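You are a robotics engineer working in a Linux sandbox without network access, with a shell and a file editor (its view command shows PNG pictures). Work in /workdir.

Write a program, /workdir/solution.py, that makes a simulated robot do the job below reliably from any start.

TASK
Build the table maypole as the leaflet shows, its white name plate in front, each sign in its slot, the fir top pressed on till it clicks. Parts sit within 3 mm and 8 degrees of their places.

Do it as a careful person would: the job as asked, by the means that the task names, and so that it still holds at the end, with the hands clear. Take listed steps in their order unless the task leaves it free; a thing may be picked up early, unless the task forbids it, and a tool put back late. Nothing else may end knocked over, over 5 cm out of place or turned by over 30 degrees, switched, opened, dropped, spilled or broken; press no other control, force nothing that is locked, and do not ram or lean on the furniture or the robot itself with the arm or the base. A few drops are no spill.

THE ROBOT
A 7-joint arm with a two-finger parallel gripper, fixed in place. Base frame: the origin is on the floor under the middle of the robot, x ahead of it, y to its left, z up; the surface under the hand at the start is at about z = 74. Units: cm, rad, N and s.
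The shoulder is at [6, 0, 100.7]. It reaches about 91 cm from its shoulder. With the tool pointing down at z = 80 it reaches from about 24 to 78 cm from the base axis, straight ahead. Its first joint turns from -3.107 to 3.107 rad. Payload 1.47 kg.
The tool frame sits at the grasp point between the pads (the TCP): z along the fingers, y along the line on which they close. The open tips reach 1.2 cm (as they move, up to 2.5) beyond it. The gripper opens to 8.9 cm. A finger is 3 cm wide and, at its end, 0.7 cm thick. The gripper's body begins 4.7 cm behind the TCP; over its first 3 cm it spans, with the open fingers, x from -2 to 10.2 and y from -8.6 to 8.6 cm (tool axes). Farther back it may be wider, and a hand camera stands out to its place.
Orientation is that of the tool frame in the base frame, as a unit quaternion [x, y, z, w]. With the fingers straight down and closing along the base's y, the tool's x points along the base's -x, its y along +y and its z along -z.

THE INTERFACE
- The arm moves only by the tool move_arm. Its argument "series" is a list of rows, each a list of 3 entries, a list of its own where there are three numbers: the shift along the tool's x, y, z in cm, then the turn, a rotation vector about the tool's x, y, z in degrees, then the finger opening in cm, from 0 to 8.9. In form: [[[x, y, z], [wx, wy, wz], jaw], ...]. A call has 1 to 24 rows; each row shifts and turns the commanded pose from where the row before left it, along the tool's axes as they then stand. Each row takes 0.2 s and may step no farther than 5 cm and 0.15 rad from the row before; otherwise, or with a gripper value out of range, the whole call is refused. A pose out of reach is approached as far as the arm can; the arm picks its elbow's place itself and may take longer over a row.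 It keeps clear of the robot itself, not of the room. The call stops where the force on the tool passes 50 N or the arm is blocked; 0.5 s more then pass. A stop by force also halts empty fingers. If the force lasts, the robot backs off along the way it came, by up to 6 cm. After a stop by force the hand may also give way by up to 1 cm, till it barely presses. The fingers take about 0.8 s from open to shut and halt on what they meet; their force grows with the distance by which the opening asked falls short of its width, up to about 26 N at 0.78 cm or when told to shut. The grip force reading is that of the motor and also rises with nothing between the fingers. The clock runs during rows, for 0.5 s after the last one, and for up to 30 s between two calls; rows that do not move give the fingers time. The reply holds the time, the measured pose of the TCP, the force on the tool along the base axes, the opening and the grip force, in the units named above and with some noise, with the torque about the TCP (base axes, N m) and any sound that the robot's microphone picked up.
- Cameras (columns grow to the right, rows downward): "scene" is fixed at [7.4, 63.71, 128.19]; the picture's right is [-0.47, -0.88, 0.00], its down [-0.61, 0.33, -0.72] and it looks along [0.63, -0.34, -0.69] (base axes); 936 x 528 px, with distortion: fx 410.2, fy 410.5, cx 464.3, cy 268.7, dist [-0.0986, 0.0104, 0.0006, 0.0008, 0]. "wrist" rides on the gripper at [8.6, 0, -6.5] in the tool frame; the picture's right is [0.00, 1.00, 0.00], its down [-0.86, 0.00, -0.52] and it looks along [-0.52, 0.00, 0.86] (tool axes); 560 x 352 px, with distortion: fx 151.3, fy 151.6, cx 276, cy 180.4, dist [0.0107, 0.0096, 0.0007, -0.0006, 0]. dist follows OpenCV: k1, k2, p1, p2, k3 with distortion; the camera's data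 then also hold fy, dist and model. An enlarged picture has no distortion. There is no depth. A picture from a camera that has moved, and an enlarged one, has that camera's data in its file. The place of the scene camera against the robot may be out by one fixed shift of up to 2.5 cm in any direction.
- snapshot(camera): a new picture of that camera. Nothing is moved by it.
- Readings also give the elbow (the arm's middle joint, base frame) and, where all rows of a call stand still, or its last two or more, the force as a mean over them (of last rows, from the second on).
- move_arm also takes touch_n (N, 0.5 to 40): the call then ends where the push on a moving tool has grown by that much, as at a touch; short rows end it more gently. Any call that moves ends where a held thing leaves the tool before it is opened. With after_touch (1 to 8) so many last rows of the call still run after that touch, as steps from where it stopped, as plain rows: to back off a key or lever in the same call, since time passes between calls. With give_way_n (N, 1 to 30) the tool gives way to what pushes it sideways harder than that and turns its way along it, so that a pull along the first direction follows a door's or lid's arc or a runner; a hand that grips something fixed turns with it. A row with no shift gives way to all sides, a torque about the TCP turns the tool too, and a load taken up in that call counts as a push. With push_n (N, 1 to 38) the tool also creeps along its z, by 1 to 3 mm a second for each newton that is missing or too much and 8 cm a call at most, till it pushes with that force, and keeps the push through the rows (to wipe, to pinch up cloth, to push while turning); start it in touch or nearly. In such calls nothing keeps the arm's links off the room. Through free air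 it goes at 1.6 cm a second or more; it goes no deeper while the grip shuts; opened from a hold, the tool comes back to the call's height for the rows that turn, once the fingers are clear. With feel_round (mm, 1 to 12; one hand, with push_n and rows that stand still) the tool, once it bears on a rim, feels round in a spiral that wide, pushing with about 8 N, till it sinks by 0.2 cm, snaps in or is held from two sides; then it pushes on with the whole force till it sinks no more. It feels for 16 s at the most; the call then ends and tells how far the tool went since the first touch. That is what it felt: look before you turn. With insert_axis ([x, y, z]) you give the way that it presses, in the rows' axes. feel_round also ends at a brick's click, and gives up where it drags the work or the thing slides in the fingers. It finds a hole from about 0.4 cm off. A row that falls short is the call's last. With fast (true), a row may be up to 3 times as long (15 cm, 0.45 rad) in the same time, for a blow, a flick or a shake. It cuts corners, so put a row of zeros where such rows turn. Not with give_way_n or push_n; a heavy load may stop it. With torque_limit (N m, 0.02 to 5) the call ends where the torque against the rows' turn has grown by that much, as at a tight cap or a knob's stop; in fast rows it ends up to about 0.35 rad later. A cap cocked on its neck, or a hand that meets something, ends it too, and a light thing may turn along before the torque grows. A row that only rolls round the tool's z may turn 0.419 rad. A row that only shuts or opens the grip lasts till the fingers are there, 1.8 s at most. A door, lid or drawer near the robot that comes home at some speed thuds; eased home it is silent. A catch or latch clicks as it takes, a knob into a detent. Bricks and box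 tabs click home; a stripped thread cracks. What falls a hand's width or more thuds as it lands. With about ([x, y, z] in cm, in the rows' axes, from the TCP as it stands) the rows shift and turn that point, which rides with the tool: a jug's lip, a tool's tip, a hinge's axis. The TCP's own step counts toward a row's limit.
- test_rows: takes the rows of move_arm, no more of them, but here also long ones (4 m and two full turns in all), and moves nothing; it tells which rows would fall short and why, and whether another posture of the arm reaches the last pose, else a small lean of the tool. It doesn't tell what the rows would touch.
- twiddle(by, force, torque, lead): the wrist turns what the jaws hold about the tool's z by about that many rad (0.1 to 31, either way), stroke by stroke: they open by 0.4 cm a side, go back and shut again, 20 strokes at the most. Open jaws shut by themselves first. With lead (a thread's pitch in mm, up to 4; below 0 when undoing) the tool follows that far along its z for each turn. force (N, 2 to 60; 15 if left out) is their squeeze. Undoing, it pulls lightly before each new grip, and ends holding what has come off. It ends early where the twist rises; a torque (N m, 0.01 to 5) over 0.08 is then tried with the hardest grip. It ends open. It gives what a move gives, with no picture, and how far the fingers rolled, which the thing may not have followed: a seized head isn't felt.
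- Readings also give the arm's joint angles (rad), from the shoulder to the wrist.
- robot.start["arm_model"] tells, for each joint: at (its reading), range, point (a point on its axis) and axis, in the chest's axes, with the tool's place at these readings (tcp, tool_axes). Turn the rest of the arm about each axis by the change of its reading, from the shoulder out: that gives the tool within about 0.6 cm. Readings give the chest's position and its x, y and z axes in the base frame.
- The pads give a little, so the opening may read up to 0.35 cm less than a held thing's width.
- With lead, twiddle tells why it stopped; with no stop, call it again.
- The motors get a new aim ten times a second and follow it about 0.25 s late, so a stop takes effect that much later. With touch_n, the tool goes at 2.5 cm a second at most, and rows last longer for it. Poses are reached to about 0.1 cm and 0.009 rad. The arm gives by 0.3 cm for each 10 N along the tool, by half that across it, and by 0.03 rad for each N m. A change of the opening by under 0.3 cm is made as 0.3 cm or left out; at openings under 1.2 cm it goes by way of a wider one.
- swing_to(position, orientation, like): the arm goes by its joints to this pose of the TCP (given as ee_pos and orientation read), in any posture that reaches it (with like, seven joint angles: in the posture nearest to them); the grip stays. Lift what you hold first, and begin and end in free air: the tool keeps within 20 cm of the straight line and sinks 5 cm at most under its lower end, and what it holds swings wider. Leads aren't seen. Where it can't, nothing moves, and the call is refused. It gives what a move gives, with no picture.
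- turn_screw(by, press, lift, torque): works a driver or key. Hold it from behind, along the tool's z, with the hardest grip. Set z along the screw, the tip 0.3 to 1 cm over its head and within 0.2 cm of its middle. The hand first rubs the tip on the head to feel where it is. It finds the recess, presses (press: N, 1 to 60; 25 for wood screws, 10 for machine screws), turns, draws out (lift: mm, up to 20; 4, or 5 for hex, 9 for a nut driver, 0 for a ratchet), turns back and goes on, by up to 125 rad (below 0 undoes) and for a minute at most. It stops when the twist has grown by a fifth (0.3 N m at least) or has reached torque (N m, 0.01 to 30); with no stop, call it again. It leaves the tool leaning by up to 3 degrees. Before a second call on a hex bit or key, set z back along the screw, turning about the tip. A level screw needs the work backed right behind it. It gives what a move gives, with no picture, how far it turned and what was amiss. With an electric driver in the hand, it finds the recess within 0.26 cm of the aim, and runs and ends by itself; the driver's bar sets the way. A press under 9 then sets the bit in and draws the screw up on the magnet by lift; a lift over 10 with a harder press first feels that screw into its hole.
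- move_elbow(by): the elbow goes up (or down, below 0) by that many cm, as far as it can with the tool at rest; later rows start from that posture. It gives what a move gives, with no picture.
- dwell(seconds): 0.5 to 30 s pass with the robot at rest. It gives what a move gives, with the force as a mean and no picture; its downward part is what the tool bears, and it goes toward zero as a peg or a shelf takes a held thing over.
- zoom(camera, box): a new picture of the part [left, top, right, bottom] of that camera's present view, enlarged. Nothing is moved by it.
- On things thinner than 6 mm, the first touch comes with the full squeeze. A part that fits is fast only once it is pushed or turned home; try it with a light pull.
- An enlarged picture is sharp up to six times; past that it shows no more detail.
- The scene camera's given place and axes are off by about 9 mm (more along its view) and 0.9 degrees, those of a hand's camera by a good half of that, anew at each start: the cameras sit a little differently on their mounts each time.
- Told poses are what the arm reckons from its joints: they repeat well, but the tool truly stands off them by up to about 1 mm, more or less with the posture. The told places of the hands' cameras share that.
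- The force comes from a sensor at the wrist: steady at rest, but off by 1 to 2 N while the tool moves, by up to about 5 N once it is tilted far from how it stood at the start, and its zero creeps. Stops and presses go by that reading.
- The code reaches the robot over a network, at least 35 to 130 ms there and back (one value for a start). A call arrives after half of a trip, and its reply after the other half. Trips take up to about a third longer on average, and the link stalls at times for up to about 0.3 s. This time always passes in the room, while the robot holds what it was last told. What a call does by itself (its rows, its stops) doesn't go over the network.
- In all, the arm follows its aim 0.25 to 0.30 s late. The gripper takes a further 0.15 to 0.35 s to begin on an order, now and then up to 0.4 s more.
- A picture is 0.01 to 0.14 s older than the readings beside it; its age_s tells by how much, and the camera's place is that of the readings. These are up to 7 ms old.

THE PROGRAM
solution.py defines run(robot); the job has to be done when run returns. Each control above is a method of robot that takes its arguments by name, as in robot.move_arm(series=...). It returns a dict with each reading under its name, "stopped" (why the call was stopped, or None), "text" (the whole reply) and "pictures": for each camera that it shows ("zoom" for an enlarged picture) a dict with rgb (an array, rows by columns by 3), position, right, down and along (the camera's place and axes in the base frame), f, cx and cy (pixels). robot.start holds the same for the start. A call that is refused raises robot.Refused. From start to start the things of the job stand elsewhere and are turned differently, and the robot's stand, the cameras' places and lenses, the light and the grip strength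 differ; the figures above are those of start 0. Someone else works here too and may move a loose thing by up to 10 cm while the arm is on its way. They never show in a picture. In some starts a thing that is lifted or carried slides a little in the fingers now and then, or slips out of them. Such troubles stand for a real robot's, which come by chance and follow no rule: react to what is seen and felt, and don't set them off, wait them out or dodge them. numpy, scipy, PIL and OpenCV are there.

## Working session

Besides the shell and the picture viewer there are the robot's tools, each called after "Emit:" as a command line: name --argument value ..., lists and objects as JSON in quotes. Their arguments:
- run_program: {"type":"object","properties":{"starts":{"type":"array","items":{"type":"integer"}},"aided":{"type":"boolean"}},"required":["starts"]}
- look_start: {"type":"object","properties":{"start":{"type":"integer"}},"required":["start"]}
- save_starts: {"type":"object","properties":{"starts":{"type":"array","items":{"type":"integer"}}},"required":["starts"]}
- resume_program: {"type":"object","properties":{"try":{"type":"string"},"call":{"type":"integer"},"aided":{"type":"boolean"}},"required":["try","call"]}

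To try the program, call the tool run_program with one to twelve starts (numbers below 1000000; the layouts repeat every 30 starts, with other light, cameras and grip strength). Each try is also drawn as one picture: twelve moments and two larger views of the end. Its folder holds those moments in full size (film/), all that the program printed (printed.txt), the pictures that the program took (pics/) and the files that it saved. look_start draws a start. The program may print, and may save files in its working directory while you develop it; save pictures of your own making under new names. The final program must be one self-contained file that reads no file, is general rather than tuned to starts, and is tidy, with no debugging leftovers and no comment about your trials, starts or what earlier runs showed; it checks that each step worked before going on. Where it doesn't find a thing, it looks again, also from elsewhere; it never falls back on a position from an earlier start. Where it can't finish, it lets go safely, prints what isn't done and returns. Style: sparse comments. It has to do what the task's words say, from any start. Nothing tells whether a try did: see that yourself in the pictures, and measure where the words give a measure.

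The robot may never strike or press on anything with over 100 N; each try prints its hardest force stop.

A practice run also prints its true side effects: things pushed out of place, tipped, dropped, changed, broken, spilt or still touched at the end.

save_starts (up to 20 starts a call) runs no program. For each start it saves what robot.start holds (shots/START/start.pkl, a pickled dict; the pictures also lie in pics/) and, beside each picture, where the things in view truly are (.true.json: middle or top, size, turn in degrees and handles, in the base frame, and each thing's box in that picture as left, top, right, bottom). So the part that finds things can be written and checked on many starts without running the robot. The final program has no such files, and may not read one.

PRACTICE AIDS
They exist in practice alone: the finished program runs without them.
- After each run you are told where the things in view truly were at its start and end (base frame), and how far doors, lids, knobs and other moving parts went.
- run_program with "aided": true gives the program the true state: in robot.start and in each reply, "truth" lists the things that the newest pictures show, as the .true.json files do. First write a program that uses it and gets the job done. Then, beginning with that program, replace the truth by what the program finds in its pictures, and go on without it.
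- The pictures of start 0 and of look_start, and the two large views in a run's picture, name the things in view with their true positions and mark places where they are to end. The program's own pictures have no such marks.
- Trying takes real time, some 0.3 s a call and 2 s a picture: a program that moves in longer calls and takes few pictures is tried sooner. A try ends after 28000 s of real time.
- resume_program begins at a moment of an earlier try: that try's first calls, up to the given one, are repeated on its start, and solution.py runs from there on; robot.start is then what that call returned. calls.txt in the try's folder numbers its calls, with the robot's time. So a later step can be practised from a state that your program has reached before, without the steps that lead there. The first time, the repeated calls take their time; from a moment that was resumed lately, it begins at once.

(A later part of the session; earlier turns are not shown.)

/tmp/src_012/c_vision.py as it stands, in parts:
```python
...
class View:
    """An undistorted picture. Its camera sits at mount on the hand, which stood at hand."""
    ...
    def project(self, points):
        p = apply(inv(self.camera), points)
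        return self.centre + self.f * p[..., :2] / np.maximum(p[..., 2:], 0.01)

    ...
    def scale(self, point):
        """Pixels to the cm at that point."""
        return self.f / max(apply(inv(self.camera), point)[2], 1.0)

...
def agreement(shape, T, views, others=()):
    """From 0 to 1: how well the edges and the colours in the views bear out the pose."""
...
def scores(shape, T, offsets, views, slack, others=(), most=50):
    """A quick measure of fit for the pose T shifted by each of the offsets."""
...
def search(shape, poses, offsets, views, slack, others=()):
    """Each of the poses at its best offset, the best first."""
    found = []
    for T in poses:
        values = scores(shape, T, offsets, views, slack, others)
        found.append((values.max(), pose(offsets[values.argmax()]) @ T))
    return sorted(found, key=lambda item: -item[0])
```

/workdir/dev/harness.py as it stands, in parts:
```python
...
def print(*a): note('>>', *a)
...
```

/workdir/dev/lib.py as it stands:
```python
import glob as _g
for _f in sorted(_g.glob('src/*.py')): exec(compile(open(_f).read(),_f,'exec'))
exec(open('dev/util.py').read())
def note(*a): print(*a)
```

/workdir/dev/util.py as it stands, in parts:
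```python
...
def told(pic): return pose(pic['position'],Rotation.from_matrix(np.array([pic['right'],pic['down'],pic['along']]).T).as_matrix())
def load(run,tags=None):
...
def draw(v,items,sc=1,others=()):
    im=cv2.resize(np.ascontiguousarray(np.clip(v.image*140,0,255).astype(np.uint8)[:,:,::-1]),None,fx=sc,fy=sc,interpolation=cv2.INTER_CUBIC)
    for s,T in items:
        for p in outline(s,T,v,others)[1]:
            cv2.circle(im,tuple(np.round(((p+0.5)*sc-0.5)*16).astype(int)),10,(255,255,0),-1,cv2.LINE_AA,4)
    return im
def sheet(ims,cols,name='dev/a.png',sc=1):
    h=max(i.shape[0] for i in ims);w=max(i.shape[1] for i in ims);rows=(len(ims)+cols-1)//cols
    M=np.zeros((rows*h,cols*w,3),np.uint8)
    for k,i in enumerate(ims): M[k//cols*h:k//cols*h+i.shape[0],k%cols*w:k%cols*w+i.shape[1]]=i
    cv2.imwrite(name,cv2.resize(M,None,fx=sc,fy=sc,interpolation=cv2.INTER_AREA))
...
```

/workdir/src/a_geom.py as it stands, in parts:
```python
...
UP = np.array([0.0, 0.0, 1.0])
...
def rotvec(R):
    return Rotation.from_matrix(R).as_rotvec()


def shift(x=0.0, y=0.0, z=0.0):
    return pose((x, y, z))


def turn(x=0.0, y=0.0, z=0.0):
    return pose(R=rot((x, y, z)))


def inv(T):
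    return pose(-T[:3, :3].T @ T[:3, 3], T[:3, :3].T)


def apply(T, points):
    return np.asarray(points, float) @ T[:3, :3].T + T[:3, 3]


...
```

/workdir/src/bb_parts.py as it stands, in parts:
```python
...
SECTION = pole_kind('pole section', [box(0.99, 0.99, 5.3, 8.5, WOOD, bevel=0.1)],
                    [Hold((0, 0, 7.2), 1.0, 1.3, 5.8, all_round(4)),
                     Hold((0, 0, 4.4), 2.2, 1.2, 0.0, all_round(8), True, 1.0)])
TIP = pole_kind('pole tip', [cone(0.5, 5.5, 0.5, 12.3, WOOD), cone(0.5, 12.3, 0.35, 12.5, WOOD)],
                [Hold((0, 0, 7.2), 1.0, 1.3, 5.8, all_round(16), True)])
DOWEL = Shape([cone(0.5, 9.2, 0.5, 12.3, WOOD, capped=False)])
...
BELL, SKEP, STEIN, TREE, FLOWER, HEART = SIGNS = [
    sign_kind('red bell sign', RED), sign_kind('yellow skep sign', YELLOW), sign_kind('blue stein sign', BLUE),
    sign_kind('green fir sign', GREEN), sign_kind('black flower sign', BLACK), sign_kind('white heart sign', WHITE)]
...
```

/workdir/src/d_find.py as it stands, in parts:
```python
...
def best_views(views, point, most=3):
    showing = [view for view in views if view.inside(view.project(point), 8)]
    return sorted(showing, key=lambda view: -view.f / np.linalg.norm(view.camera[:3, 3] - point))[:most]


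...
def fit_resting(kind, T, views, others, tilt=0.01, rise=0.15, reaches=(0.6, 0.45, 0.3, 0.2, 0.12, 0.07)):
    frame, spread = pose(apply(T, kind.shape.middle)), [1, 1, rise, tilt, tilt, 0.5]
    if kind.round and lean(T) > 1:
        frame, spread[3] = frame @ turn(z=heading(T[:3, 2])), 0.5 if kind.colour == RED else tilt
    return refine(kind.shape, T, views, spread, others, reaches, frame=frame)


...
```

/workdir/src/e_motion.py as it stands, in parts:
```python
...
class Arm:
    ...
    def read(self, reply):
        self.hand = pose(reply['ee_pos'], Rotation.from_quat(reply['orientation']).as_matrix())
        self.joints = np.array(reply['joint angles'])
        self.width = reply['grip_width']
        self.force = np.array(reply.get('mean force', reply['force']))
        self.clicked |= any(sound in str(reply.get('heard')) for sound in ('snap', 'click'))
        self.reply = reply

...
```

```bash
            found = sightings(FOOT, views, (), colour_spots(FOOT, views, (), centre, 70, 6))''','''            found = sightings(FOOT, views, (), colour_spots(FOOT, views, (), self.below(arm.hand[:3, 3]), 70, 6))''')
head=head.replace("[round(a, 2) for a, _ in found]","np.array([a for a, _ in found])")
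head=head.replace('''    def go(self, H):''','''    def below(self, point):
        return np.r_[point[:2], self.table]

    def go(self, H):''')
open('/workdir/src/g_job.py','w').write(head+'''    def calibrate(self, overviews):
        """Measures the camera's mount and the foot; tells whether all views of the foot agree."""
        target = apply(self.foot.pose, (0, 0, 2.4))
        side, views = self.arm.chain.bearing(target), []
        for roll, tilt, back in ((0, 0.1, 24), (0, 0.45, 12), (0, -0.3, 12), (1.4, -0.4, 12), (1.7, 0.1, 12),
                                 (-1.4, -0.4, 12), (-1.7, 0.1, 12)):
            if self.go_first(hand_pose(target, side + roll, share * tilt) @ shift(-5, 0, -back - extra)
                             for share, extra in ((1, 0), (0.6, 3), (0.3, 8), (0, 14))):
                views.append(self.eyes.shoot(target, 8.5))
        self.foot.pose = self.eyes.calibrate(overviews + views, FOOT.levelled(self.foot.pose))
        note('views', np.array([agreement(FOOT.shape, self.foot.pose, [view]) for view in overviews + views]))  #DEV
        if any(agreement(FOOT.shape, self.foot.pose, [view]) < 0.55 for view in overviews + views):
            self.eyes.mount = self.eyes.told
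            return False
        self.table = self.foot.pose[2, 3]
        self.leaflet.pose = fit_resting(LEAFLET, self.leaflet.pose, overviews, (), rise=0.5, reaches=(1.5, 1, 0.5))
        return True

    def survey(self, offset=0.0):
        """Views of the whole work area."""
        spots = [(-14, 16), (-40, 16), (-40, -5), (-14, -5), (14, -5), (40, -5), (40, 16), (14, 16)]
        views = [view for x, y in spots
                 for view in self.look_down(apply(self.foot.pose, (x + offset, y - offset / 2, 0)), 44, 21)]
        return Sweep(views, self.below(self.foot.middle), 62)

    def look_round(self, point, height=36):
        """Views of the table round the point."""
        centre = self.below(point)
        across = apply(turn(z=self.arm.chain.bearing(centre)), [(4, 8, 0), (-7, 0, 0), (4, -8, 0)])
        return Sweep([view for offset in across for view in self.look_down(centre + offset, height, 20)], centre, 22)

    def candidates(self, thing, sweep, known, guesses=()):
        """The places in which the sweep seems to show the thing, with their scores, the likeliest first."""
        kind, found, distinct = thing.kind, [], []
        if kind in SIGNS and self.holder.pose is not None:
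            found = sightings(kind, sweep.views, known, (), [self.holder.pose @ slot for slot in HOLDER_SLOTS])
            found = [(score + 0.25, T) for score, T in found]
        if not found or found[0][0] < 0.7 or thing.hint is not None:
            spots = colour_spots(kind, sweep.views, known, sweep.centre, sweep.reach, 6)
            found += sightings(kind, sweep.views, known, spots, guesses)
        for score, T in sorted(found, key=lambda item: -item[0]):
            if score > 0.4 and all(apart(T, other)[0] > 1.5 for _, other in distinct):
                distinct.append((score, self.facing(T, HALF) if kind is HOLDER else T))
        note('  candidates', kind.name, *['%.2f %s' % (a, np.round(apply(T, kind.shape.middle), 1)) for a, T in distinct[:3]])  #DEV
        return distinct

    def review(self, sweep, things):
        """Looks in the sweep for those of the things that are missing, or may not be where they were."""
        former = {}
        for thing in things:
            if thing.pose is not None and np.linalg.norm(thing.middle - sweep.centre) < sweep.reach:
                found = sightings(thing.kind, sweep.views, self.known(thing), (), [thing.pose])
                former[thing] = found[0][0] if found else 0.0, thing.pose
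        for thing, (score, _) in former.items():
            if score < (0.75 if thing is self.holder else 0.5):
                thing.pose = None
        for thing in things:
            if thing.pose is None:
                found = self.candidates(thing, sweep, self.known())
                if thing in former:
                    found.append((max(former[thing][0] + 0.1, 0.55), former[thing][1]))
                thing.pose = max(found, key=lambda item: item[0], default=(0, None))[1]

    def take_stock(self):
        if not any(self.calibrate(self.find_foot()) for _ in range(3)):
            raise Trouble('the views of the foot do not agree')
        for offset in (0, 8):
            missing = [thing for thing in self.things if thing.pose is None]
            if missing:
                self.review(self.survey(offset), missing)
        self.area = Delaunay(np.vstack([apply(T, shape.corners)[:, :2] for shape, T in self.known()]))

    def bears(self, thing, shape, T):
        """Whether the thing lies right under the shape at T."""
        points = apply(T, shape.cloud)
        under = points[points[:, 2] < points[:, 2].min() + 0.3] - 0.4 * UP
        return thing.pose is not None and thing.shape.solids[0].distance(apply(inv(thing.pose), under)).min() < 0

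    def ground(self, thing, T):
        """The height of what the thing would rest on at T."""
        if thing.kind in SIGNS and lean(T) < 0.35:
            return self.table + HOLDER_SLOTS[0][2, 3]
        return max([self.table] + [self.table + other.shape.solids[0].high[0, 2] for other in self.loose()
                                   if other.kind in SLABS and other is not thing and self.bears(other, thing.shape, T)])

    def inspect(self, thing):
        """Measures a thing from two sides; tells whether it is there."""
        kind, others, views = thing.kind, self.known(thing), []
        for _ in range(2):
            beside = views[0].camera[:3, 3] if views else None
            poses = viewpoints(self.room(), self.arm.aim, kind, thing.pose, others, beside)
            if self.go_first(itertools.islice(poses, 8)):
                views.append(self.shoot(thing.middle, thing.shape.radius + 2))
        starts = [thing.pose @ turn(z=a) for a in all_round(5 if kind in (SECTION, TIP) else 1)]
        fits = [fit_resting(kind, T, views, others, tilt=0.1, rise=0.5) for T in starts]
        score, T = max(((likeness(kind, T, views, others), T) for T in fits), key=lambda item: item[0])
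        level = kind.levelled(T)
        drop = self.ground(thing, level) - kind.shape.bottom(level)
        free = T  #DEV
        if apart(level, T)[1] < 0.06:
            level, rise = (shift(z=drop) @ level, 0.003) if abs(drop) < 0.8 else (level, 0.15)
            level = fit_resting(kind, level, views, others, 0.001, rise, (0.3, 0.2, 0.12, 0.07, 0.05))
            if likeness(kind, level, views, others) > score - 0.12:
                T = level
        there = bool(views) and score > 0.45 and likeness(kind, T, views[-1:], others) > 0.25
        if there:
            thing.pose = T
        report('inspect', thing, score, '%.2f' % likeness(kind, T, views, others), 'free', delta(pose(thing.middle), T, free))  #DEV
        return there

    def locate(self, thing, guesses=()):
        """Makes sure of a loose thing's place, and looks ever farther afield if it is not there."""
        if thing.pose is not None:
            if self.inspect(thing):
                return
            thing.lose()
        for offset in [None] * (thing.hint is not None) + [-4, 6]:
            sweep = self.look_round(thing.hint) if offset is None else self.survey(offset)
            self.review(sweep, [other for other in self.loose() if other is not thing])
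            for _, T in self.candidates(thing, sweep, self.known(), guesses)[:3]:
                thing.pose = T
                if self.inspect(thing):
                    return
                thing.pose = None
        raise Lost('the %s is nowhere to be seen' % thing.kind.name)

    def locate_maypole(self):
        """Follows the foot, with all that stands on it, if it has been moved."""
        def carry(before):
            for thing in self.built[1:]:
                thing.pose = self.foot.pose @ inv(before) @ thing.pose
        before = self.foot.pose
        found = self.candidates(self.foot, self.look_round(self.foot.middle, 52), self.known(*self.built), [before])
        if found and apart(found[0][1], before)[0] > 0.3:
            self.foot.pose = found[0][1]
            carry(before)
            self.inspect(self.foot)
            carry(found[0][1])

    def facing(self, T, period):
        """The like pose that is turned as the foot is."""
        return T @ turn(z=period * np.round((heading(self.foot.pose[:3, 0]) - heading(T[:3, 0])) / period))

    def skew(self, T):
        """How far a part at T has to be turned to line up with the foot."""
        return wrap(heading(self.foot.pose[:3, 0]) - heading(T[:3, 0]), QUARTER)

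    def shoot(self, point, radius):
        """A view of something other than the held part."""
        view = self.eyes.shoot(point, radius)
        view.load = (self.held.shape, self.in_hand) if self.held else None
        return view
''')
s=open('/workdir/src/g_job.py').read()
s=s.replace('''class Bench:''','''Sweep = namedtuple('Sweep', 'views centre reach')


class Bench:''').replace("        self.table = TABLE\n","        self.table, self.area = TABLE, None\n").replace("return [self.eyes.shoot(spot, radius)] if","return [self.shoot(spot, radius)] if")
open('/workdir/src/g_job.py','w').write(s)
s=open('/workdir/src/bb_parts.py').read()
s=s.replace("HOLDER_SLOTS =","SLABS = (HOLDER, BOARD, LONG_ARM, SHORT_ARM)\nHOLDER_SLOTS =")
open('/workdir/src/bb_parts.py','w').write(s)
E
cat > src/h_hand.py <<'E'


# ---------------------------------------------------------------- handling the parts

class Handler(Bench):
    """Takes parts up and puts them down."""

    def check_hold(self):
        if abs(self.arm.width - self.hold.width) > 0.4:
            raise Trouble('the %s is not in the fingers as it should be' % self.held.kind.name)

    def back_off(self):
        """Rises till the hand and its load are clear of everything."""
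        arm, room = self.arm, self.room()
        for _ in range(3):
            rise, q = 0.0, arm.posture()
            while q is not None and rise < 18 and room.gap(q) < 2.8:
                q = arm.chain.solve(shift(z=rise + 1) @ arm.aim, q, strict=False)
                rise += q is not None
            if rise == 0 or arm.line(shift(z=rise) @ arm.aim, step=0.5, touch_n=15):
                return

    def grasp(self, part, grip):
        """Closes the fingers on the part, with a look from above it and another just before."""
        arm, kind, shape = self.arm, part.kind, part.shape
        arm.set_jaw(grip.opening)
        self.go(shift(z=headroom(shape, part.pose, part.pose @ grip.tool)) @ part.pose @ grip.tool)
        others, views, before = self.known(part), [], part.pose
        for _ in range(2):
            views.append(self.shoot(part.middle, min(shape.radius, 6) + 1))
            T = refine(shape, part.pose, views, [0.1, 0.1, 0.005, 0.001, 0.001, 0.02], others,
                       (0.2, 0.12, 0.07, 0.05), before)
            report('take', part, agreement(shape, T, views[-1:], others), delta(pose(part.middle), part.pose, T))  #DEV
            if agreement(shape, T, views[-1:], others) < 0.4:
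                raise Trouble('the %s is no longer where it was' % kind.name)
            part.pose = T
            arm.settle(T @ grip.tool, 1.5 * UP)
            if apart(arm.hand, T @ grip.tool)[0] > 0.4:
                raise Trouble('the fingers met something at the %s' % kind.name)
        arm.set_jaw(0)
        if abs(arm.width - grip.hold.width) > 0.4:
            arm.set_jaw(grip.opening)
            raise Trouble('the fingers missed the %s' % kind.name)
        self.held, self.hold, self.in_hand = part, grip.hold, inv(arm.hand) @ part.pose
        self.in_hand[1, 3] -= apply(self.in_hand, grip.hold.point)[1]

    def take(self, part, grip):
        self.grasp(part, grip)
        self.back_off()
        self.check_hold()

    def look_in_hand(self):
        """Measures how the part sits in the fingers; tells whether it has slid."""
        self.check_hold()
        shape = self.held.shape
        view = self.eyes.shoot(apply(self.arm.hand @ self.in_hand, shape.middle), min(shape.radius, 7) + 1)
        T = view.hand @ self.in_hand
        pads = view.hand @ pose(apply(self.in_hand, self.hold.point))
        frame = pads @ turn(y=np.arctan2(self.in_hand[0, 2], self.in_hand[2, 2]))
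        spin = 0.1 if self.hold.round else 0.01
        still = refine(shape, T, [view], [0.02, 0.05, 0.01, 0.002, 0.005, spin], reaches=(0.15, 0.1, 0.06, 0.05),
                       frame=frame)
        axis = np.arange(-1.5, 1.6, 0.15)
        poses = [pads @ turn(y=a) @ inv(pads) @ T for a in np.arange(-0.7, 0.71, 0.07)]
        rough = search(shape, poses, grid(axis, [0], axis) @ pads[:3, :3].T, [view], 0.15)
        fits = [refine(shape, P, [view], [0.3, 0.05, 0.3, 0.005, 0.1, 3 * spin], frame=P @ inv(T) @ frame)
                for P in [T] + [P for _, P in rough[:3]]]
        score, best = max(((agreement(shape, P, [view]), P) for P in fits), key=lambda item: item[0])
        stirred = np.linalg.norm(apply(inv(pads) @ still, self.hold.point)[::2]) > 0.12
        slid = score > agreement(shape, still, [view]) + (0.01 if stirred else 0.07)
        self.in_hand = inv(view.hand) @ (best if slid else still)
        self.held.pose = view.hand @ self.in_hand  #DEV
        report('in hand', self.held, score, 'SLID' * int(slid), '%.2f' % agreement(shape, still, [view]), delta(pads, T, still), delta(pads, T, best))  #DEV
        if score < 0.35:
            raise BadGrip('the %s is not to be made out in the fingers' % self.held.kind.name)
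        return slid

    def let_go(self, opening):
        arm, part = self.arm, self.held
        self.check_hold()
        part.pose = arm.hand @ self.in_hand
        arm.set_jaw(opening)
        self.held = None
        self.back_off()

    def lay(self, T, height=4.0):
        """Puts the held part down at T."""
        arm = self.arm
        self.go(shift(z=height) @ T @ inv(self.in_hand))
        arm.line(shift(z=-height - 0.6) @ arm.aim, step=0.3, touch_n=3)
        self.let_go(arm.width + 1.4)

    def free_spots(self, part):
        """Free places on the table between the things, within easy reach."""
        cloud = self.room(part).cloud[:-1]
        spots = apply(self.foot.pose, grid(np.arange(-44, 45, 2), np.arange(-20, 31, 2), [0]))
        space = cKDTree(cloud[:, :2]).query(spots[:, :2])[0] - part.shape.radius
        inside = self.area.find_simplex((spots[:, None] + circle(3, 0, 6))[..., :2]).min(1) >= 0
        radius = np.linalg.norm((spots - self.arm.chain.shoulder)[:, :2], axis=1)
        cost = np.abs(radius - 50) / 4 - np.minimum(space, 9)
        chosen = []
        for k in np.argsort(cost):
            if inside[k] and space[k] > 1 and all(np.linalg.norm(spots[k] - spot) > 8 for spot in chosen):
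                chosen.append(spots[k])
        return chosen[:5]

    def move_over(self, part, suits=lambda T: True):
        """Lays the part down anew in a free place, in a pose that suits."""
        room = self.room(part)
        usable = sorted(itertools.islice(picks(room, part.kind, part.pose, final=False), 24), key=lambda g: g.cost)
        for T in layings(part.kind, part.pose, self.free_spots(part)):
            grip = next((g for g in usable if can_lay(room, part.kind, T, g.tool, g.hold.width)), None)
            if grip and suits(T):
                note('  RELAY', T[:3, 3], lean(T))  #DEV
                self.take(part, grip)
                self.look_in_hand()
                return self.lay(T)
        raise Trouble('the hand cannot get at the %s' % part.kind.name)

    def set_aside(self):
        """Puts the held part down in any free place."""
        part, room = self.held, self.room()
        self.hold = self.hold._replace(width=self.arm.width)
        for T in layings(part.kind, self.arm.hand @ self.in_hand, self.free_spots(part)):
            if can_lay(room, part.kind, T, inv(self.in_hand), self.hold.width):
                note('  ASIDE', T[:3, 3], lean(T))  #DEV
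                return self.lay(T, 7.0)
        raise Trouble('there is no place to put the %s down' % part.kind.name)

    def recover(self, keep):
        """Gets the hand clear after a mishap; it keeps that part if it still has it well."""
        arm = self.arm
        if self.held:
            arm.follow([arm.aim] * 4)
            if arm.width < 0.2:
                self.held.pose = arm.hand @ self.in_hand
                self.held.lose()
                self.held = None
        self.back_off()
        if self.held and (self.held is not keep or abs(arm.width - self.hold.width) > 0.4):
            self.set_aside()
E
cat > src/i_build.py <<'E'


# ---------------------------------------------------------------- building

def tries(twisty):
    """Small changes of pose with which a part is offered to its seat, one after the other."""
    shifts = [pose(p) for p in np.vstack([circle(0.12, 0, 6), circle(0.24, 0, 10)])]
    turns = [turn(z=way * a) for a in (0.12, 0.24, 0.4, 0.55, 0.7) for way in (1, -1)] * twisty
    return [pose()] * 3 + turns[:4] + shifts + turns[4:]


class Builder(Handler):
    def goal(self, step):
        """Where the step's part belongs, on the maypole as it stands."""
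        mate = self.built[step.on].pose
        if step.kind in SIGNS:
            return self.facing(mate, HALF) @ step.seat
        T = self.facing(mate @ step.seat, QUARTER)
        play = HALF if self.built[step.on].kind is TIP else 0.04
        return T @ turn(z=np.clip(self.skew(T), -play, play))

    def seated(self, part, step):
        off = inv(self.goal(step)) @ part.pose
        note('  off seat', off[:3, 3], round(np.degrees(lean(off)), 1), 'skew', round(np.degrees(self.skew(part.pose)), 1)) if np.hypot(*off[:2, 3]) < 3 else 0  #DEV
        return np.hypot(*off[:2, 3]) < 0.35 and abs(off[2, 3]) < 0.4 and lean(off) < 0.12

    def fetch(self, part, step):
        """Takes the part so that it can go on its seat, or else makes that possible."""
        for other in self.loose():
            if other is not part and other.kind.holds and other.pose is not None:
                if part.kind in SLABS and self.bears(part, other.shape, other.pose):
                    self.locate(other)
                    return self.move_over(other)
        room, goal = self.room(part), self.goal(step)
        grip = direct_grip(room, step, part.pose, goal)
        if grip:
            note('  grip', round(grip.cost, 2), grip.hold.width, grip.opening, 'tilt', round(np.degrees(np.arcsin(grip.tool[2, 0]))), 'yaw', round(np.degrees(azimuth(grip.tool)), 1))  #DEV
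            self.take(part, grip)
        else:
            self.move_over(part, lambda T: direct_grip(room, step, T, goal, 1))

    def shift_mate(self, mate, T):
        """Notes a new pose for a part of the maypole; a cross arm takes its signs along."""
        for sign in self.signs_on(mate):
            sign.pose = T @ inv(mate.pose) @ sign.pose
        mate.pose = T

    def signs_on(self, mate):
        return [part for part, step in zip(self.built[1:], STEPS) if step.kind in SIGNS and self.built[step.on] is mate]

    def sight_seat(self, step, spin):
        """Measures, from both sides of the way down, the part that the held one goes on."""
        mate, views = self.built[step.on], []
        H = self.goal(step) @ spin @ inv(self.in_hand)
        for side in (1, -1):
            if self.go_first(shift(z=step.depth + up) @ H @ shift(y=side * out)
                             for out, up in ((4, 4), (2.5, 4), (3, 8), (0, 4))):
                views.append(self.shoot(apply(self.goal(step), (step.depth - 1) * UP), 6.5))
        others = self.known(mate)
        T = refine(mate.shape, mate.pose, views, [0.15, 0.15, 0.01, 0.001, 0.003, 0.03], others,
                   (0.45, 0.3, 0.2, 0.12, 0.07, 0.05))
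        note('  mate', delta(self.foot.pose, mate.pose, T), round(agreement(mate.shape, T, views, others), 2))  #DEV
        if agreement(mate.shape, T, views, others) < 0.45:
            self.locate_maypole()
            self.measure(mate)
            raise Trouble('the %s was not where it had been' % mate.kind.name)
        self.shift_mate(mate, T)

    def measure(self, part):
        """Inspects a part of the maypole."""
        before, there = part.pose, self.inspect(part)
        after, part.pose = part.pose, before
        self.shift_mate(part, after)
        return there

    def insert(self, step):
        """Lowers the held part onto its seat, by touch, and lets go."""
        arm, kind = self.arm, step.kind
        self.look_in_hand()
        seat = seating(self.room(), step, self.goal(step), inv(self.in_hand), self.hold.width)
        if not seat:
            raise BadGrip('the %s cannot be set in this grip' % kind.name)
        _, spin, opening = seat
        self.sight_seat(step, spin)
        goal = self.goal(step) @ spin
        self.go(shift(z=step.depth + 3) @ goal @ inv(self.in_hand))
        arm.clicked = False
        for k, change in enumerate(tries(self.hold.round and kind in (SECTION, TIP))):
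            if k % 2 == 0 and self.look_in_hand():
                raise Trouble('the %s slid in the fingers' % kind.name)
            if self.offer(step, goal @ change):
                return self.finish(step, goal @ change, opening)
        raise BadGrip('the %s does not find its seat' % kind.name)

    def offer(self, step, goal):
        """Tries once to lower the held part to the goal; if it will not go, lifts it off again."""
        arm = self.arm

        def height():
            self.check_hold()
            return (inv(goal) @ arm.hand @ self.in_hand)[2, 3]
        arm.settle(shift(z=step.depth + 0.3) @ goal @ inv(self.in_hand), self.in_hand[:3, 3])
        arm.line(shift(z=-1.0) @ arm.aim, step=0.12, touch_n=2.5)
        note('  peck', (inv(goal) @ arm.hand @ self.in_hand)[:3, 3] - step.depth * UP, arm.force)  #DEV
        rest = 0.25 * (step.kind is FIR_TOP)
        if height() < step.depth - 0.45:
            for force in (2.5, 3) if step.kind in SIGNS else (4, 6, 9):
                if height() > rest + 0.12:
                    arm.line(shift(z=-height() - 0.05) @ arm.aim, step=0.25, touch_n=force)
                    note('  down', (inv(goal) @ arm.hand @ self.in_hand)[:3, 3], arm.force)  #DEV
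            if height() < rest + 0.3:
                return True
        arm.line(shift(z=step.depth + 0.4 - height()) @ arm.aim, step=0.5)
        return False

    def finish(self, step, T, opening):
        """Presses the held part home, or turns it about the pole till the pose T lines up, and lets go."""
        mate, angle = self.built[step.on], self.skew(T)
        if step.kind is FIR_TOP:
            self.press()
        elif abs(angle) > 0.01:
            twist = mate.pose @ turn(z=angle) @ inv(mate.pose)
            note('  twist', round(np.degrees(angle), 1))  #DEV
            self.arm.line(twist @ self.arm.aim, step=0.15, touch_n=6)
            if step.kind in SIGNS:
                self.shift_mate(mate, twist @ mate.pose)
        self.let_go(opening)

    def press(self):
        """Presses straight down till it clicks."""
        arm, start = self.arm, self.arm.hand
        for _ in range(24):
            arm.follow([shift(z=-0.15) @ arm.aim] * 3, slack=4)
            note('  press', arm.hand[:3, 3] - start[:3, 3], arm.force, arm.reply.get('heard'))  #DEV
            if arm.clicked or arm.force[2] > 42 or start[2, 3] - arm.hand[2, 3] > 0.9:
                break
        arm.follow([blend(arm.aim, arm.hand, t) for t in (0.3, 0.6, 1)])

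    def touch_up(self, part, step, T):
        """Takes hold of a part on its seat once more to finish it."""
        grip = min(itertools.islice(picks(self.room(part), part.kind, part.pose, final=True), 8),
                   key=lambda g: g.cost, default=None)
        note('  TOUCH UP', grip is not None)  #DEV
        if grip:
            self.grasp(part, grip._replace(opening=min(grip.opening, grip.hold.width + 1.4)))
            self.finish(step, T, min(grip.opening, grip.hold.width + 1.4))

    def add(self, step):
        """Carries out one step of the leaflet."""
        part = max((thing for thing in self.loose() if thing.kind is step.kind),
                   key=lambda thing: 0 if thing.pose is None else thing.shape.bottom(thing.pose))
        touch_ups, trouble = 0, None
        for _ in range(16):
            try:
                if trouble:
                    self.recover(None if isinstance(trouble, BadGrip) else part)
                    trouble = None
                if self.held:
                    self.insert(step)
                self.locate(part, [shift(z=z) @ self.goal(step) for z in np.arange(0, step.depth + 0.4, 0.7)])
                finished = self.arm.clicked if step.kind is FIR_TOP else abs(self.skew(part.pose)) < 0.07
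                if not self.seated(part, step):
                    self.fetch(part, step)
                elif finished or touch_ups == 2:
                    return self.built.append(part)
                else:
                    touch_ups += 1
                    self.touch_up(part, step, self.goal(step) if step.kind in SIGNS else part.pose)
            except Lost:
                raise
            except Trouble as mishap:
                print('Trying again:', mishap)
                trouble = mishap
        raise Trouble('the %s would not go on' % step.kind.name)

    def line_up_arms(self):
        """Turns each cross arm, by an outer sign, till it runs along the name plate."""
        for cross_arm in [part for part in self.built if self.signs_on(part)]:
            for sign in self.signs_on(cross_arm)[-2:]:
                step = STEPS[self.built.index(sign) - 1]
                if not self.measure(cross_arm) or abs(self.skew(cross_arm.pose) * step.seat[0, 3]) < 0.15:
                    break
                try:
                    if self.inspect(sign):
                        self.touch_up(sign, step, cross_arm.pose)
                except Trouble as mishap:
                    print('Trying again:', mishap)
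                    self.recover(None)

    def build(self):
        self.take_stock()
        for step in STEPS:
            note('STEP', step.kind.name)  #DEV
            self.add(step)
            if step.kind in (TIP, FIR_TOP):
                self.line_up_arms()

    def withdraw(self):
        """Empties the hand and takes it well away from the maypole."""
        self.recover(None)
        side = self.arm.chain.bearing(self.arm.hand[:3, 3])
        base = self.arm.chain.shoulder * (1, 1, 0)
        self.go_first(hand_pose(base + apply(turn(z=side), (radius, 0, self.table + 46)), side, 0.3) for radius in (34, 42))


def run(robot):
    builder = Builder(robot)
    TAP.builder = builder  #DEV
    try:
        builder.build()
        print('The maypole is built.')
    except Trouble as trouble:
        print('Stopped: %s.' % trouble)
        print('Not put on:', ', '.join(step.kind.name for step in STEPS[len(builder.built) - 1:]) or 'nothing')
    try:
        builder.withdraw()
    except Trouble as trouble:
        print('The hand is not clear: %s.' % trouble)
E
python3 - <<'E'
f='/workdir/src/a_geom.py'; s=open(f).read()
s=s.replace('''class Lost(''','''class BadGrip(Trouble):
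    """The held part has to be put down and taken anew."""


class Lost(''');open(f,'w').write(s)
f='/workdir/src/g_job.py'; s=open(f).read()
s=s.replace("self.held, self.in_hand = None, None","self.held = self.hold = self.in_hand = None");open(f,'w').write(s)
E
cat > dev/harness.py <<'E'


# ---- dev harness
import pickle, time, traceback, builtins
np.set_printoptions(precision=2, suppress=True, linewidth=200)
NOTES = []
class Tap:
    builder = None
    def __init__(s, robot):
        s.r = robot; s.Refused = robot.Refused; s.start = robot.start; s.log = [('start', {}, s.strip(robot.start), None)]; s.truth = []; s.t = 0; s.places = {}
    def strip(s, o):
        return dict(o, pictures={c: {k: v for k, v in p.items() if k != 'rgb'} for c, p in (o.get('pictures') or {}).items()})
    def state(s):
        b = s.builder
        return b and dict(things=[(t.kind.name, t.pose) for t in b.things], held=b.held and b.things.index(b.held), in_hand=b.in_hand, hold=b.hold and tuple(b.hold), mount=b.eyes.mount, told=b.eyes.told, tc=b.eyes.table_colour, table=b.table, width=b.arm.width, built=[b.things.index(t) for t in b.built])
    def __getattr__(s, name):
        def call(**kw):
            o = getattr(s.r, name)(**kw); s.log.append((name, kw, s.strip(o), s.state() if name == 'zoom' else None)); s.t = o.get('t', s.t)
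            if o.get('truth') and name == 'zoom': s.truth = o['truth']
            if o.get('heard') or o.get('stopped') and 'as much as was asked' not in o['stopped']: note('!!', name, o.get('stopped'), o.get('heard'), o.get('ee_pos'), o.get('grip_width'))
            return o
        return call
def note(*a): NOTES.append(' '.join(['[%d %.0fs]' % (len(TAP.log) - 1, TAP.t)] + [str(x) for x in a]))
def print(*a): note('>>', *a)
def delta(frame, A, B):
    D = inv(frame) @ B @ inv(A) @ frame
    return '(%.2f %.2f %.2f|%.1f %.1f %.1f)' % (*D[:3, 3], *np.degrees(rotvec(D[:3, :3])))
def report(tag, thing, score, *more):
    text = ''
    if thing.pose is not None:
        text = '%s lean %.0f yaw %.1f' % (thing.middle, np.degrees(lean(thing.pose)), np.degrees(heading(thing.pose[:3, 0])))
        L = [t for t in TAP.truth if thing.kind.name in t['name']]
        if L and tag != 'find':
            t = min(L, key=lambda t: np.linalg.norm(thing.middle - t['centre'])); text += ' err %s yaw %s tilt %s' % (thing.middle - t['centre'], t['yaw'], t['tilt'])
    note(' ', tag, thing.kind.name, '%.2f' % score, text, *more)
_run = run
def run(robot):
    global TAP
    TAP = Tap(robot); t0 = time.process_time()
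    try: _run(TAP)
    except Exception: print('CRASH', traceback.format_exc())
    note('cpu', round(time.process_time() - t0))
    pickle.dump(TAP.log, open('log.pkl', 'wb')); open('notes.txt', 'w').write('\n'.join(NOTES) + '\n')
E
python3 dev/build.py; python3 -m pyflakes solution.py 2>&1 | head
```

```text
1808 lines
python3.13: No module named pyflakes
```

Emit:
run_program --starts '[2,14,22]' --aided true

```text
start 2: the program ran to its end; ended at 445 s after 333 calls; force stops 0; side effects: mp stein is still touched; picture: runs/013_start2/film.png
truly, at the start (base frame, cm): striped pole section middle [23.1, 43.7, 79.4], turned 123.0 degrees; long cross arm middle [19.3, 44.9, 74.6], turned -24.0 degrees; striped pole section middle [12.8, 68.9, 78.2], turned 130.0 degrees; short cross arm middle [26.8, 61.1, 74.6], turned 157.0 degrees; striped pole tip middle [35.5, 65.6, 81.4], turned -44.0 degrees; blue stein sign middle [57.2, 16.5, 77.0], turned -51.0 degrees; yellow skep sign middle [48.0, 17.7, 77.0], turned -51.0 degrees; white heart sign middle [61.6, 11.3, 77.0], turned -51.0 degrees; green fir sign middle [56.6, 7.2, 77.0], turned -51.0 degrees; red bell sign middle [52.3, 12.4, 77.0], turned -51.0 degrees; black flower sign middle [52.9, 21.8, 77.0], turned -51.0 degrees; large wreath middle [36.4, 27.2, 75.4], turned -149.0 degrees; small wreath middle [64.3, 29.2, 75.4], turned -70.0 degrees; little fir top middle [68.4, 8.0, 75.3], turned 140.0 degrees; maypole foot middle [41.0, 42.4, 76.1], turned -45.0 degrees; peg board middle [35.5, 65.6, 75.2], turned -44.0 degrees
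truly, at the end (base frame, cm): striped pole section middle [41.0, 42.4, 80.6], turned 134.0 degrees; long cross arm middle [41.0, 42.4, 82.5], turned -46.0 degrees; striped pole section middle [12.8, 68.9, 78.2], turned 130.0 degrees; short cross arm middle [26.8, 61.1, 74.6], turned 157.0 degrees; striped pole tip middle [35.5, 65.6, 81.4], turned -44.0 degrees; blue stein sign middle [34.7, 48.8, 91.0], turned -45.0 degrees; yellow skep sign middle [37.8, 45.8, 84.5], turned -46.0 degrees; white heart sign middle [44.3, 39.2, 84.5], turned -45.0 degrees; green fir sign middle [56.6, 7.2, 77.0], turned -51.0 degrees; red bell sign middle [52.3, 12.4, 77.0], turned -51.0 degrees; black flower sign middle [52.9, 21.7, 77.0], turned -51.0 degrees; large wreath middle [36.4, 27.2, 75.4], turned -149.0 degrees; small wreath middle [64.3, 29.2, 75.4], turned -70.0 degrees; little fir top middle [68.4, 8.0, 75.3], turned 140.0 degrees; maypole foot middle [41.0, 42.4, 76.1], turned -45.0 degrees; peg board middle [35.5, 65.6, 75.2], turned -44.0 degrees

start 14: the program ran to its end; ended at 279 s after 223 calls; force stops 0; side effects: none; picture: runs/013_start14/film.png
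truly, at the start (base frame, cm): striped pole section middle [9.5, 76.4, 78.2], turned -144.0 degrees; long cross arm middle [13.2, 38.2, 74.6], turned 151.0 degrees; striped pole section middle [31.2, 63.5, 78.2], turned -168.0 degrees; short cross arm middle [19.0, 49.5, 74.6], turned -82.0 degrees; striped pole tip middle [18.8, 66.2, 81.4], turned -46.0 degrees; blue stein sign middle [43.0, 25.4, 77.0], turned -19.0 degrees; yellow skep sign middle [34.5, 21.5, 77.0], turned -19.0 degrees; white heart sign middle [49.4, 23.2, 77.0], turned -19.0 degrees; green fir sign middle [47.4, 17.2, 77.0], turned -19.0 degrees; red bell sign middle [40.9, 19.3, 77.0], turned -19.0 degrees; black flower sign middle [36.5, 27.6, 77.0], turned -19.0 degrees; large wreath middle [42.2, 48.0, 75.4], turned -158.0 degrees; small wreath middle [60.9, 9.9, 75.4], turned -130.0 degrees; little fir top middle [59.7, 25.4, 76.8], turned -49.0 degrees; sign holder middle [42.0, 22.4, 74.8], turned -19.0 degrees; maypole foot middle [30.4, 38.9, 76.1], turned -45.0 degrees
truly, at the end (base frame, cm): striped pole section middle [9.5, 76.4, 78.2], turned -144.0 degrees; long cross arm middle [13.2, 38.2, 74.6], turned 151.0 degrees; striped pole section middle [31.2, 63.5, 78.2], turned -168.0 degrees; short cross arm middle [19.0, 49.5, 74.6], turned -82.0 degrees; striped pole tip middle [31.3, 35.1, 77.3], turned 43.0 degrees; blue stein sign middle [43.0, 25.4, 77.0], turned -19.0 degrees; yellow skep sign middle [34.5, 21.5, 77.0], turned -19.0 degrees; white heart sign middle [49.4, 23.2, 77.0], turned -19.0 degrees; green fir sign middle [47.4, 17.2, 77.0], turned -19.0 degrees; red bell sign middle [40.9, 19.3, 77.0], turned -19.0 degrees; black flower sign middle [36.5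, 27.6, 77.0], turned -19.0 degrees; large wreath middle [42.2, 48.0, 75.4], turned -158.0 degrees; small wreath middle [60.9, 9.9, 75.4], turned -130.0 degrees; little fir top middle [59.7, 25.4, 76.8], turned -49.0 degrees; maypole foot middle [30.4, 38.9, 76.1], turned -45.0 degrees; sign holder middle [42.0, 22.4, 74.8], turned -19.0 degrees
solution.py:1584: RuntimeWarning: invalid value encountered in arcsin
  note('  grip', round(grip.cost, 2), grip.hold.width, grip.opening, 'tilt', round(np.degrees(np.arcsin(grip.tool[2, 0]))), 'yaw', round(np.degrees(azimuth(grip.tool)), 1))  #DEV

start 22: the program ran to its end; ended at 436 s after 350 calls; force stops 0; side effects: none; picture: runs/013_start22/film.png
truly, at the start (base frame, cm): striped pole section middle [13.7, 59.5, 79.4], turned 34.0 degrees; long cross arm middle [27.2, 56.5, 74.6], turned 45.0 degrees; striped pole section middle [30.3, 67.2, 75.1], turned 32.0 degrees; short cross arm middle [12.0, 61.0, 74.6], turned -62.0 degrees; striped pole tip middle [33.1, 74.7, 81.4], turned -52.0 degrees; blue stein sign middle [54.8, 23.2, 77.0], turned -44.0 degrees; yellow skep sign middle [45.4, 23.3, 77.0], turned -44.0 degrees; white heart sign middle [59.7, 18.5, 77.0], turned -44.0 degrees; green fir sign middle [55.3, 13.9, 77.0], turned -44.0 degrees; red bell sign middle [50.3, 18.6, 77.0], turned -44.0 degrees; black flower sign middle [49.8, 27.9, 77.0], turned -44.0 degrees; large wreath middle [59.9, 40.2, 75.4], turned 48.0 degrees; small wreath middle [48.3, 38.3, 75.4], turned -33.0 degrees; little fir top middle [61.0, 28.3, 76.8], turned -74.0 degrees; maypole foot middle [41.0, 49.5, 76.1], turned -45.0 degrees; sign holder middle [52.5, 20.9, 74.8], turned -44.0 degrees
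truly, at the end (base frame, cm): striped pole section middle [41.0, 49.5, 80.6], turned -45.0 degrees; long cross arm middle [41.0, 49.5, 82.5], turned 136.0 degrees; striped pole section middle [30.4, 67.3, 75.1], turned 32.0 degrees; short cross arm middle [12.0, 61.0, 74.6], turned -62.0 degrees; striped pole tip middle [33.1, 74.7, 81.4], turned -52.0 degrees; blue stein sign middle [20.8, 69.7, 76.4], turned 131.0 degrees; yellow skep sign middle [37.7, 52.7, 84.5], turned -44.0 degrees; white heart sign middle [44.3, 46.3, 84.5], turned -45.0 degrees; green fir sign middle [55.3, 13.9, 77.0], turned -44.0 degrees; red bell sign middle [50.3, 18.6, 77.0], turned -44.0 degrees; black flower sign middle [49.8, 27.9, 77.0], turned -44.0 degrees; large wreath middle [59.9, 40.2, 75.4], turned 48.0 degrees; small wreath middle [48.3, 38.3, 75.4], turned -33.0 degrees; little fir top middle [61.0, 28.3, 76.8], turned -74.0 degrees
```

```bash
cd /workdir; grep -v candidates runs/013_start14/notes.txt | cut -c1-200 | head -24;  grep 'candidates pole\|candidates peg' runs/013_start14/notes.txt | head -4; for s in 2 22; do echo == $s; sed -n '/STEP blue/,$p' runs/013_start$s/notes.txt | cut -c1-200 | head -16; tail -4 runs/013_start$s/notes.txt | cut -c1-150; done
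```

```text
[6 6s] foot [0.86 0.86 0.86 0.73 0.32 0.32 0.3  0.29]
[10 11s] leaflet 0.8951604906448614
[24 30s] calib [ 0.85  0.18 -0.56] [-0.37  0.44 -0.05] [30.38 38.9  73.95] 0.2615186636236535
[24 30s] views [0.89 0.83 0.92 0.94 0.87 0.89 0.92 0.84 0.91]
[60 104s] STEP pole section
[65 111s]   inspect pole section 0.52 [18.86 66.19 81.36] lean 0 yaw -156.4 err [-12.34   2.69   3.16] yaw -168.0 tilt 0 0.41 free (-0.00 0.02 -0.01|-0.8 0.1 0.0)
[65 111s]   grip 0.02 1.0 3.4 tilt 0 yaw 270.0
[68 116s]   take pole section 0.62 [18.86 66.19 81.36] lean 0 yaw -156.4 err [-12.34   2.69   3.16] yaw -168.0 tilt 0 (-0.04 0.02 -0.00|0.0 -0.0 0.3)
[75 124s]   take pole section 0.58 [18.82 66.21 81.36] lean 0 yaw -156.1 err [-12.38   2.71   3.16] yaw -168.0 tilt 0 (-0.01 -0.01 0.00|-0.0 0.0 -0.6)
[84 131s]   in hand pole section 0.69 [18.79 66.17 82.33] lean 0 yaw -156.7 err [-12.41   2.67   4.13] yaw -168.0 tilt 0  0.68 (-0.03 0.05 -0.00|-0.0 -0.4 0.2) (-0.07 0.05 -0.00|-0.1 0.0 0.3)
[90 137s]   mate (0.03 -0.02 0.00|-0.0 -0.0 -0.1) 0.83
[92 138s]   in hand pole section 0.67 [30.45 39.07 85.26] lean 1 yaw 134.8 err [ -0.75 -24.43   7.06] yaw -168.0 tilt 0  0.67 (0.00 0.01 -0.00|0.0 0.1 0.1) (-0.02 0.02 0.00|0.1 0.4 0.7)
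[94 141s]   peck [ 0.05 -0.23  1.95] [ 0.1  0.5 -0.2]
[97 144s]   peck [ 0.05 -0.76  1.73] [-0.4  0.   0.5]
[99 145s]   in hand pole section 0.60 [30.61 39.15 83.09] lean 27 yaw 134.5 err [ -0.59 -24.35   4.89] yaw -168.0 tilt 0 SLID 0.30 (-0.01 -0.02 -0.00|0.0 -0.1 0.0) (0.34 0.05 1.26|-0.1 -29.5 0.4)
[99 145s] >> Trying again: the pole section slid in the fingers
[102 149s]   in hand pole section 0.63 [30.34 38.93 86.  ] lean 29 yaw 134.3 err [ -0.86 -24.57   7.8 ] yaw -168.0 tilt 0 SLID 0.54 (0.00 -0.01 0.00|0.0 0.0 -0.1) (0.37 0.02 -0.14|0.1 -0.5 0.4)
[108 156s]   mate (-0.02 0.11 0.01|0.1 -0.1 0.1) 0.84
[110 157s]   in hand pole section 0.72 [30.43 39.07 85.37] lean 0 yaw -134.7 err [ -0.77 -24.43   7.17] yaw -168.0 tilt 0  0.66 (0.01 -0.01 0.00|0.1 0.0 -0.1) (-0.45 -0.04 -1.50|-0.3 22.4 0.2)
[117 165s]   peck [ 0.01  0.02 -0.78] [-0.3  0.5  0.2]
[118 166s]   down [-0.09  0.06  0.9 ] [-0.1  0.6  0.2]
[119 167s]   down [-0.03  0.08  0.9 ] [0.3 0.  1. ]
[120 169s]   down [-0.03  0.05  0.89] [0.  0.5 0.2]
[124 174s]   peck [ 0.01 -0.01 -0.76] [ 0.3  0.5 -0.5]
[42 53s]   candidates pole tip 0.50 [ 9.5 76.5 80. ] 0.42 [31.3 63.6 80.4]
[42 53s]   candidates peg board 0.87 [18.8 66.2 75.4]
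[42 53s]   candidates pole section 0.73 [31.3 63.6 78.3]
[42 53s]   candidates pole section
== 2
[228 313s] STEP blue stein sign
[235 321s]   inspect blue stein sign 0.81 [57.31 16.49 76.95] lean 0 yaw -50.6 err [ 0.11 -0.01 -0.05] yaw -51.0 tilt 0 0.74 free (0.02 0.00 0.04|-0.3 -0.2 0.1)
[235 321s]   grip 0.24 0.6 3.0 tilt 0 yaw 0.0
[239 327s]   take blue stein sign 0.82 [57.31 16.49 76.95] lean 0 yaw -50.6 err [ 0.11 -0.01 -0.05] yaw -51.0 tilt 0 (-0.08 0.07 0.00|0.0 -0.0 0.3)
[246 335s]   take blue stein sign 0.75 [57.24 16.56 76.96] lean 0 yaw -50.3 err [ 0.04  0.06 -0.04] yaw -51.0 tilt 0 (0.00 -0.00 0.00|-0.0 0.0 -0.1)
[254 344s]   in hand blue stein sign 0.85 [56.98 16.8  81.27] lean 27 yaw -50.6 err [-0.22  0.3  -0.63] yaw -50.0 tilt 1 SLID 0.66 (0.01 0.00 0.00|0.0 0.0 0.0) (0.15 -0.00 0.67|-0.0 -27.0 -0.1)
[261 353s]   mate (-0.09 -0.01 -0.00|0.1 -0.1 -0.2) 0.84
[264 355s]   in hand blue stein sign 0.84 [34.48 48.92 88.44] lean 0 yaw -45.1 err [-0.02  0.12 -0.76] yaw -45.0 tilt 27  0.82 (0.00 0.01 -0.00|-0.0 -0.0 0.0) (-0.76 0.01 1.30|-0.1 -10.3 0.1)
[267 360s]   peck [ 0.05 -0.02 -0.71] [ 0.4 -0.1  0.6]
[268 362s]   down [-0.02  0.03 -0.08] [0.4 0.2 0.2]
[269 363s] !! move_arm None thud [33.96, 49.7, 87.08] 2.0
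[274 370s]   inspect blue stein sign 0.00 [34.65 49.02 84.44] lean 0 yaw -45.0 err [ 17.55 -14.78  10.14] yaw 77.0 tilt 90 0.00 free (-0.00 0.00 0.00|0.0 0.0 0.0)
[281 378s]   candidates blue stein sign 0.81 [17.  63.9 74.3] 0.47 [16.5 64.5 74.3] 0.45 [16.  64.1 74.3]
[286 384s]   inspect blue stein sign 0.71 [17.   63.89 74.26] lean 90 yaw -102.9 err [-0.1   0.09 -0.04] yaw 77.0 tilt 90 0.65 free (0.01 0.02 0.06|-0.9 -0.1 -0.4)
[286 384s]   grip 6.51 3.4 5.8 tilt -90 yaw 90.0
[290 390s]   take blue stein sign 0.84 [17.   63.89 74.26] lean 90 yaw -102.9 err [-0.1   0.09 -0.04] yaw 77.0 tilt 90 (-0.02 0.01 -0.00|-0.0 -0.0 -0.2)
[332 444s] >> Stopped: the blue stein sign would not go on.
[332 444s] >> Not put on: blue stein sign, green fir sign, pole section, short cross arm, red bell sign, black flower sign, pole tip, large wreath, sm
[333 445s] >> The hand is not clear: there is no place to put the blue stein sign down.
[333 445s] cpu 62
== 22
[262 328s] STEP blue stein sign
[270 337s]   inspect blue stein sign 0.84 [54.81 23.28 76.93] lean 0 yaw -45.4 err [ 0.01  0.08 -0.07] yaw -44.0 tilt 0 0.73 free (0.01 0.00 0.08|-0.1 0.1 1.7)
[270 337s]   grip 0.25 0.6 3.0 tilt 0 yaw 0.0
[273 342s]   take blue stein sign 0.82 [54.81 23.28 76.93] lean 0 yaw -45.4 err [ 0.01  0.08 -0.07] yaw -44.0 tilt 0 (-0.07 -0.08 0.00|0.0 -0.0 1.7)
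[279 348s]   take blue stein sign 0.77 [54.74 23.2  76.93] lean 0 yaw -43.7 err [-0.06 -0.   -0.07] yaw -44.0 tilt 0 (-0.00 -0.00 0.00|0.0 -0.0 0.1)
[287 356s]   in hand blue stein sign 0.77 [54.39 23.54 80.23] lean 28 yaw -43.7 err [-0.41  0.34 -0.77] yaw -43.0 tilt 0 SLID 0.56 (-0.00 0.01 -0.00|-0.0 -0.0 -0.0) (-0.04 0.01 0.83|-0.1 -28.3 0.3)
[293 363s]   mate (-0.04 -0.11 0.01|-0.1 0.1 -0.1) 0.67
[296 365s]   in hand blue stein sign 0.80 [34.36 55.69 88.95] lean 0 yaw -44.6 err [-0.04  0.09 -0.95] yaw -44.0 tilt 28  0.75 (0.00 0.01 0.00|-0.0 0.0 0.0) (-0.83 0.02 1.40|-0.3 -8.5 0.4)
[300 371s]   peck [ 0.02 -0.02 -0.73] [0.1 0.1 0.3]
[301 372s]   down [ 0.01  0.01 -0.  ] [-0.1  0.2  0.2]
[302 373s] !! move_arm None thud [33.95, 56.34, 87.33] 1.99
[307 379s]   inspect blue stein sign 0.00 [34.58 55.7  84.47] lean 0 yaw -44.6 err [ 13.78 -14.     8.07] yaw 131.0 tilt 164 0.00 free (0.03 0.02 0.01|0.4 0.7 2.7)
[314 387s]   candidates pole tip 0.66 [32.6 75.6 80.2] 0.65 [33.1 74.7 81.5]
[314 387s]   candidates pole section 0.78 [30.4 67.3 75.1]
[314 387s]   candidates blue stein sign
[331 408s]   candidates black flower sign 0.57 [50.  27.9 77.1] 0.53 [100.6  24.   76.5] 0.45 [98.5 21.8 76.5]
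[349 431s]   candidates blue stein sign
[349 431s] >> Stopped: the blue stein sign is nowhere to be seen.
[349 431s] >> Not put on: blue stein sign, green fir sign, pole section, short cross arm, red bell sign, black flower sign, pole tip, large wreath, sm
[350 436s] cpu 73
```

```bash
cd /workdir; cat >> dev/util.py <<'E'
class Run:
    def __init__(s,run):
        s.log=pickle.load(open(f'runs/{run}/log.pkl','rb'))
        s.zooms=[k for k,l in enumerate(s.log) if l[0]=='zoom']
        fs=sorted(glob.glob(f'runs/{run}/pics/*_zoom.png'),key=lambda f:int(f.split('/')[-1].split('_')[0]))
        s.files=dict(zip(s.zooms,fs)); s.notes=open(f'runs/{run}/notes.txt').read().splitlines()
    def last(s,k,n=1): return [z for z in s.zooms if z<=k][-n:]
    def state(s,k): return s.log[s.last(k)[0]][3]
    def truth(s,k,name=''): return [t for t in s.log[s.last(k)[0]][2].get('truth') or [] if name in t['name']]
    def things(s,k):
        K={x.name:x for x in globals().values() if isinstance(x,Kind)}
        return [(K[n],T) for n,T in s.state(k)['things']]
    def known(s,k,*but): return [(K.shape,T) for i,(K,T) in enumerate(s.things(k)) if T is not None and i not in but and i!=s.state(k)['held']]
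    def view(s,k):
        k=s.last(k)[0]; st=s.state(k); pic=dict(s.log[k][2]['pictures']['zoom'],rgb=cv2.imread(s.files[k])[:,:,::-1].copy())
        v=View(pic,told(pic)@inv(st['told']),st['mount'],st['tc'],st['width']); v.rgb=pic['rgb']; return v
    def views(s,k,n): return [s.view(z) for z in s.last(k,n)]
    def calls(s,pat):
        import re
        return [int(l[1:].split()[0]) for l in s.notes if re.search(pat,l)]
def delta(frame, A, B):
    D = inv(frame) @ B @ inv(A) @ frame
    return '(%.2f %.2f %.2f|%.1f %.1f %.1f)' % (*D[:3, 3], *np.degrees(rotvec(D[:3, :3])))
def crop(v,items,p,r,size=300,others=()):
    c=v.project(p); h=r*v.scale(p); sc=size/(2*h)
    im=draw(v,items,sc,others); M=np.float32([[1,0,size/2-(c[0]+.5)*sc],[0,1,size/2-(c[1]+.5)*sc]])
    return cv2.warpAffine(im,M,(size,size))
E
cat > dev/t10.py <<'E'
exec(open('dev/lib.py').read())
R=Run('013_start14'); V=R.views(42,8); ims=[]
P={'tip':(18.8,66.2,75.2,-46),'s1':(9.5,76.4,74,-144),'s2':(31.2,63.5,74,-168)}
for n,(x,y,z,a) in P.items():
    T=shift(x,y,z)@turn(z=np.radians(a)); near=best_views(V,T[:3,3]+5*UP)
    for K in (TIP,SECTION):
        F=fit_resting(K,T,near,())
        print(n,K.name,round(agreement(K.shape,F,near),2),round(agreement(DOWEL,F,near),2),scores(K.shape,F,np.zeros((1,3)),near,0.5),delta(T,T,F))
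    ims+=[crop(v,[],T[:3,3]+6*UP,8,250) for v in near][:2]
R=Run('013_start2'); v=R.view(254); st=R.state(254); T=v.hand@st['in_hand']; T2=v.hand@R.state(261)['in_hand']
p=apply(T,STEIN.shape.middle)
ims+=[crop(v,i,p,3,250) for i in ([],[(STEIN.shape,T)],[(STEIN.shape,T2)])]
sheet(ims,5)
E
python3 dev/t10.py
```

```text
tip pole tip 0.72 0.85 [0.663] (0.05 0.08 0.09|0.1 -0.2 2.5)
tip pole section 0.62 0.82 [0.618] (0.04 0.09 0.17|0.4 -0.0 19.9)
s1 pole tip 0.67 0.3 [0.566] (-0.13 -0.03 -0.03|-0.0 0.5 -10.8)
s1 pole section 0.76 0.23 [0.647] (-0.13 -0.03 0.08|0.1 0.4 5.1)
s2 pole tip 0.61 0.22 [0.507] (-0.04 -0.06 0.16|-0.0 -0.4 -8.3)
s2 pole section 0.76 0.24 [0.633] (-0.06 -0.05 0.14|0.0 -0.4 -2.2)
```

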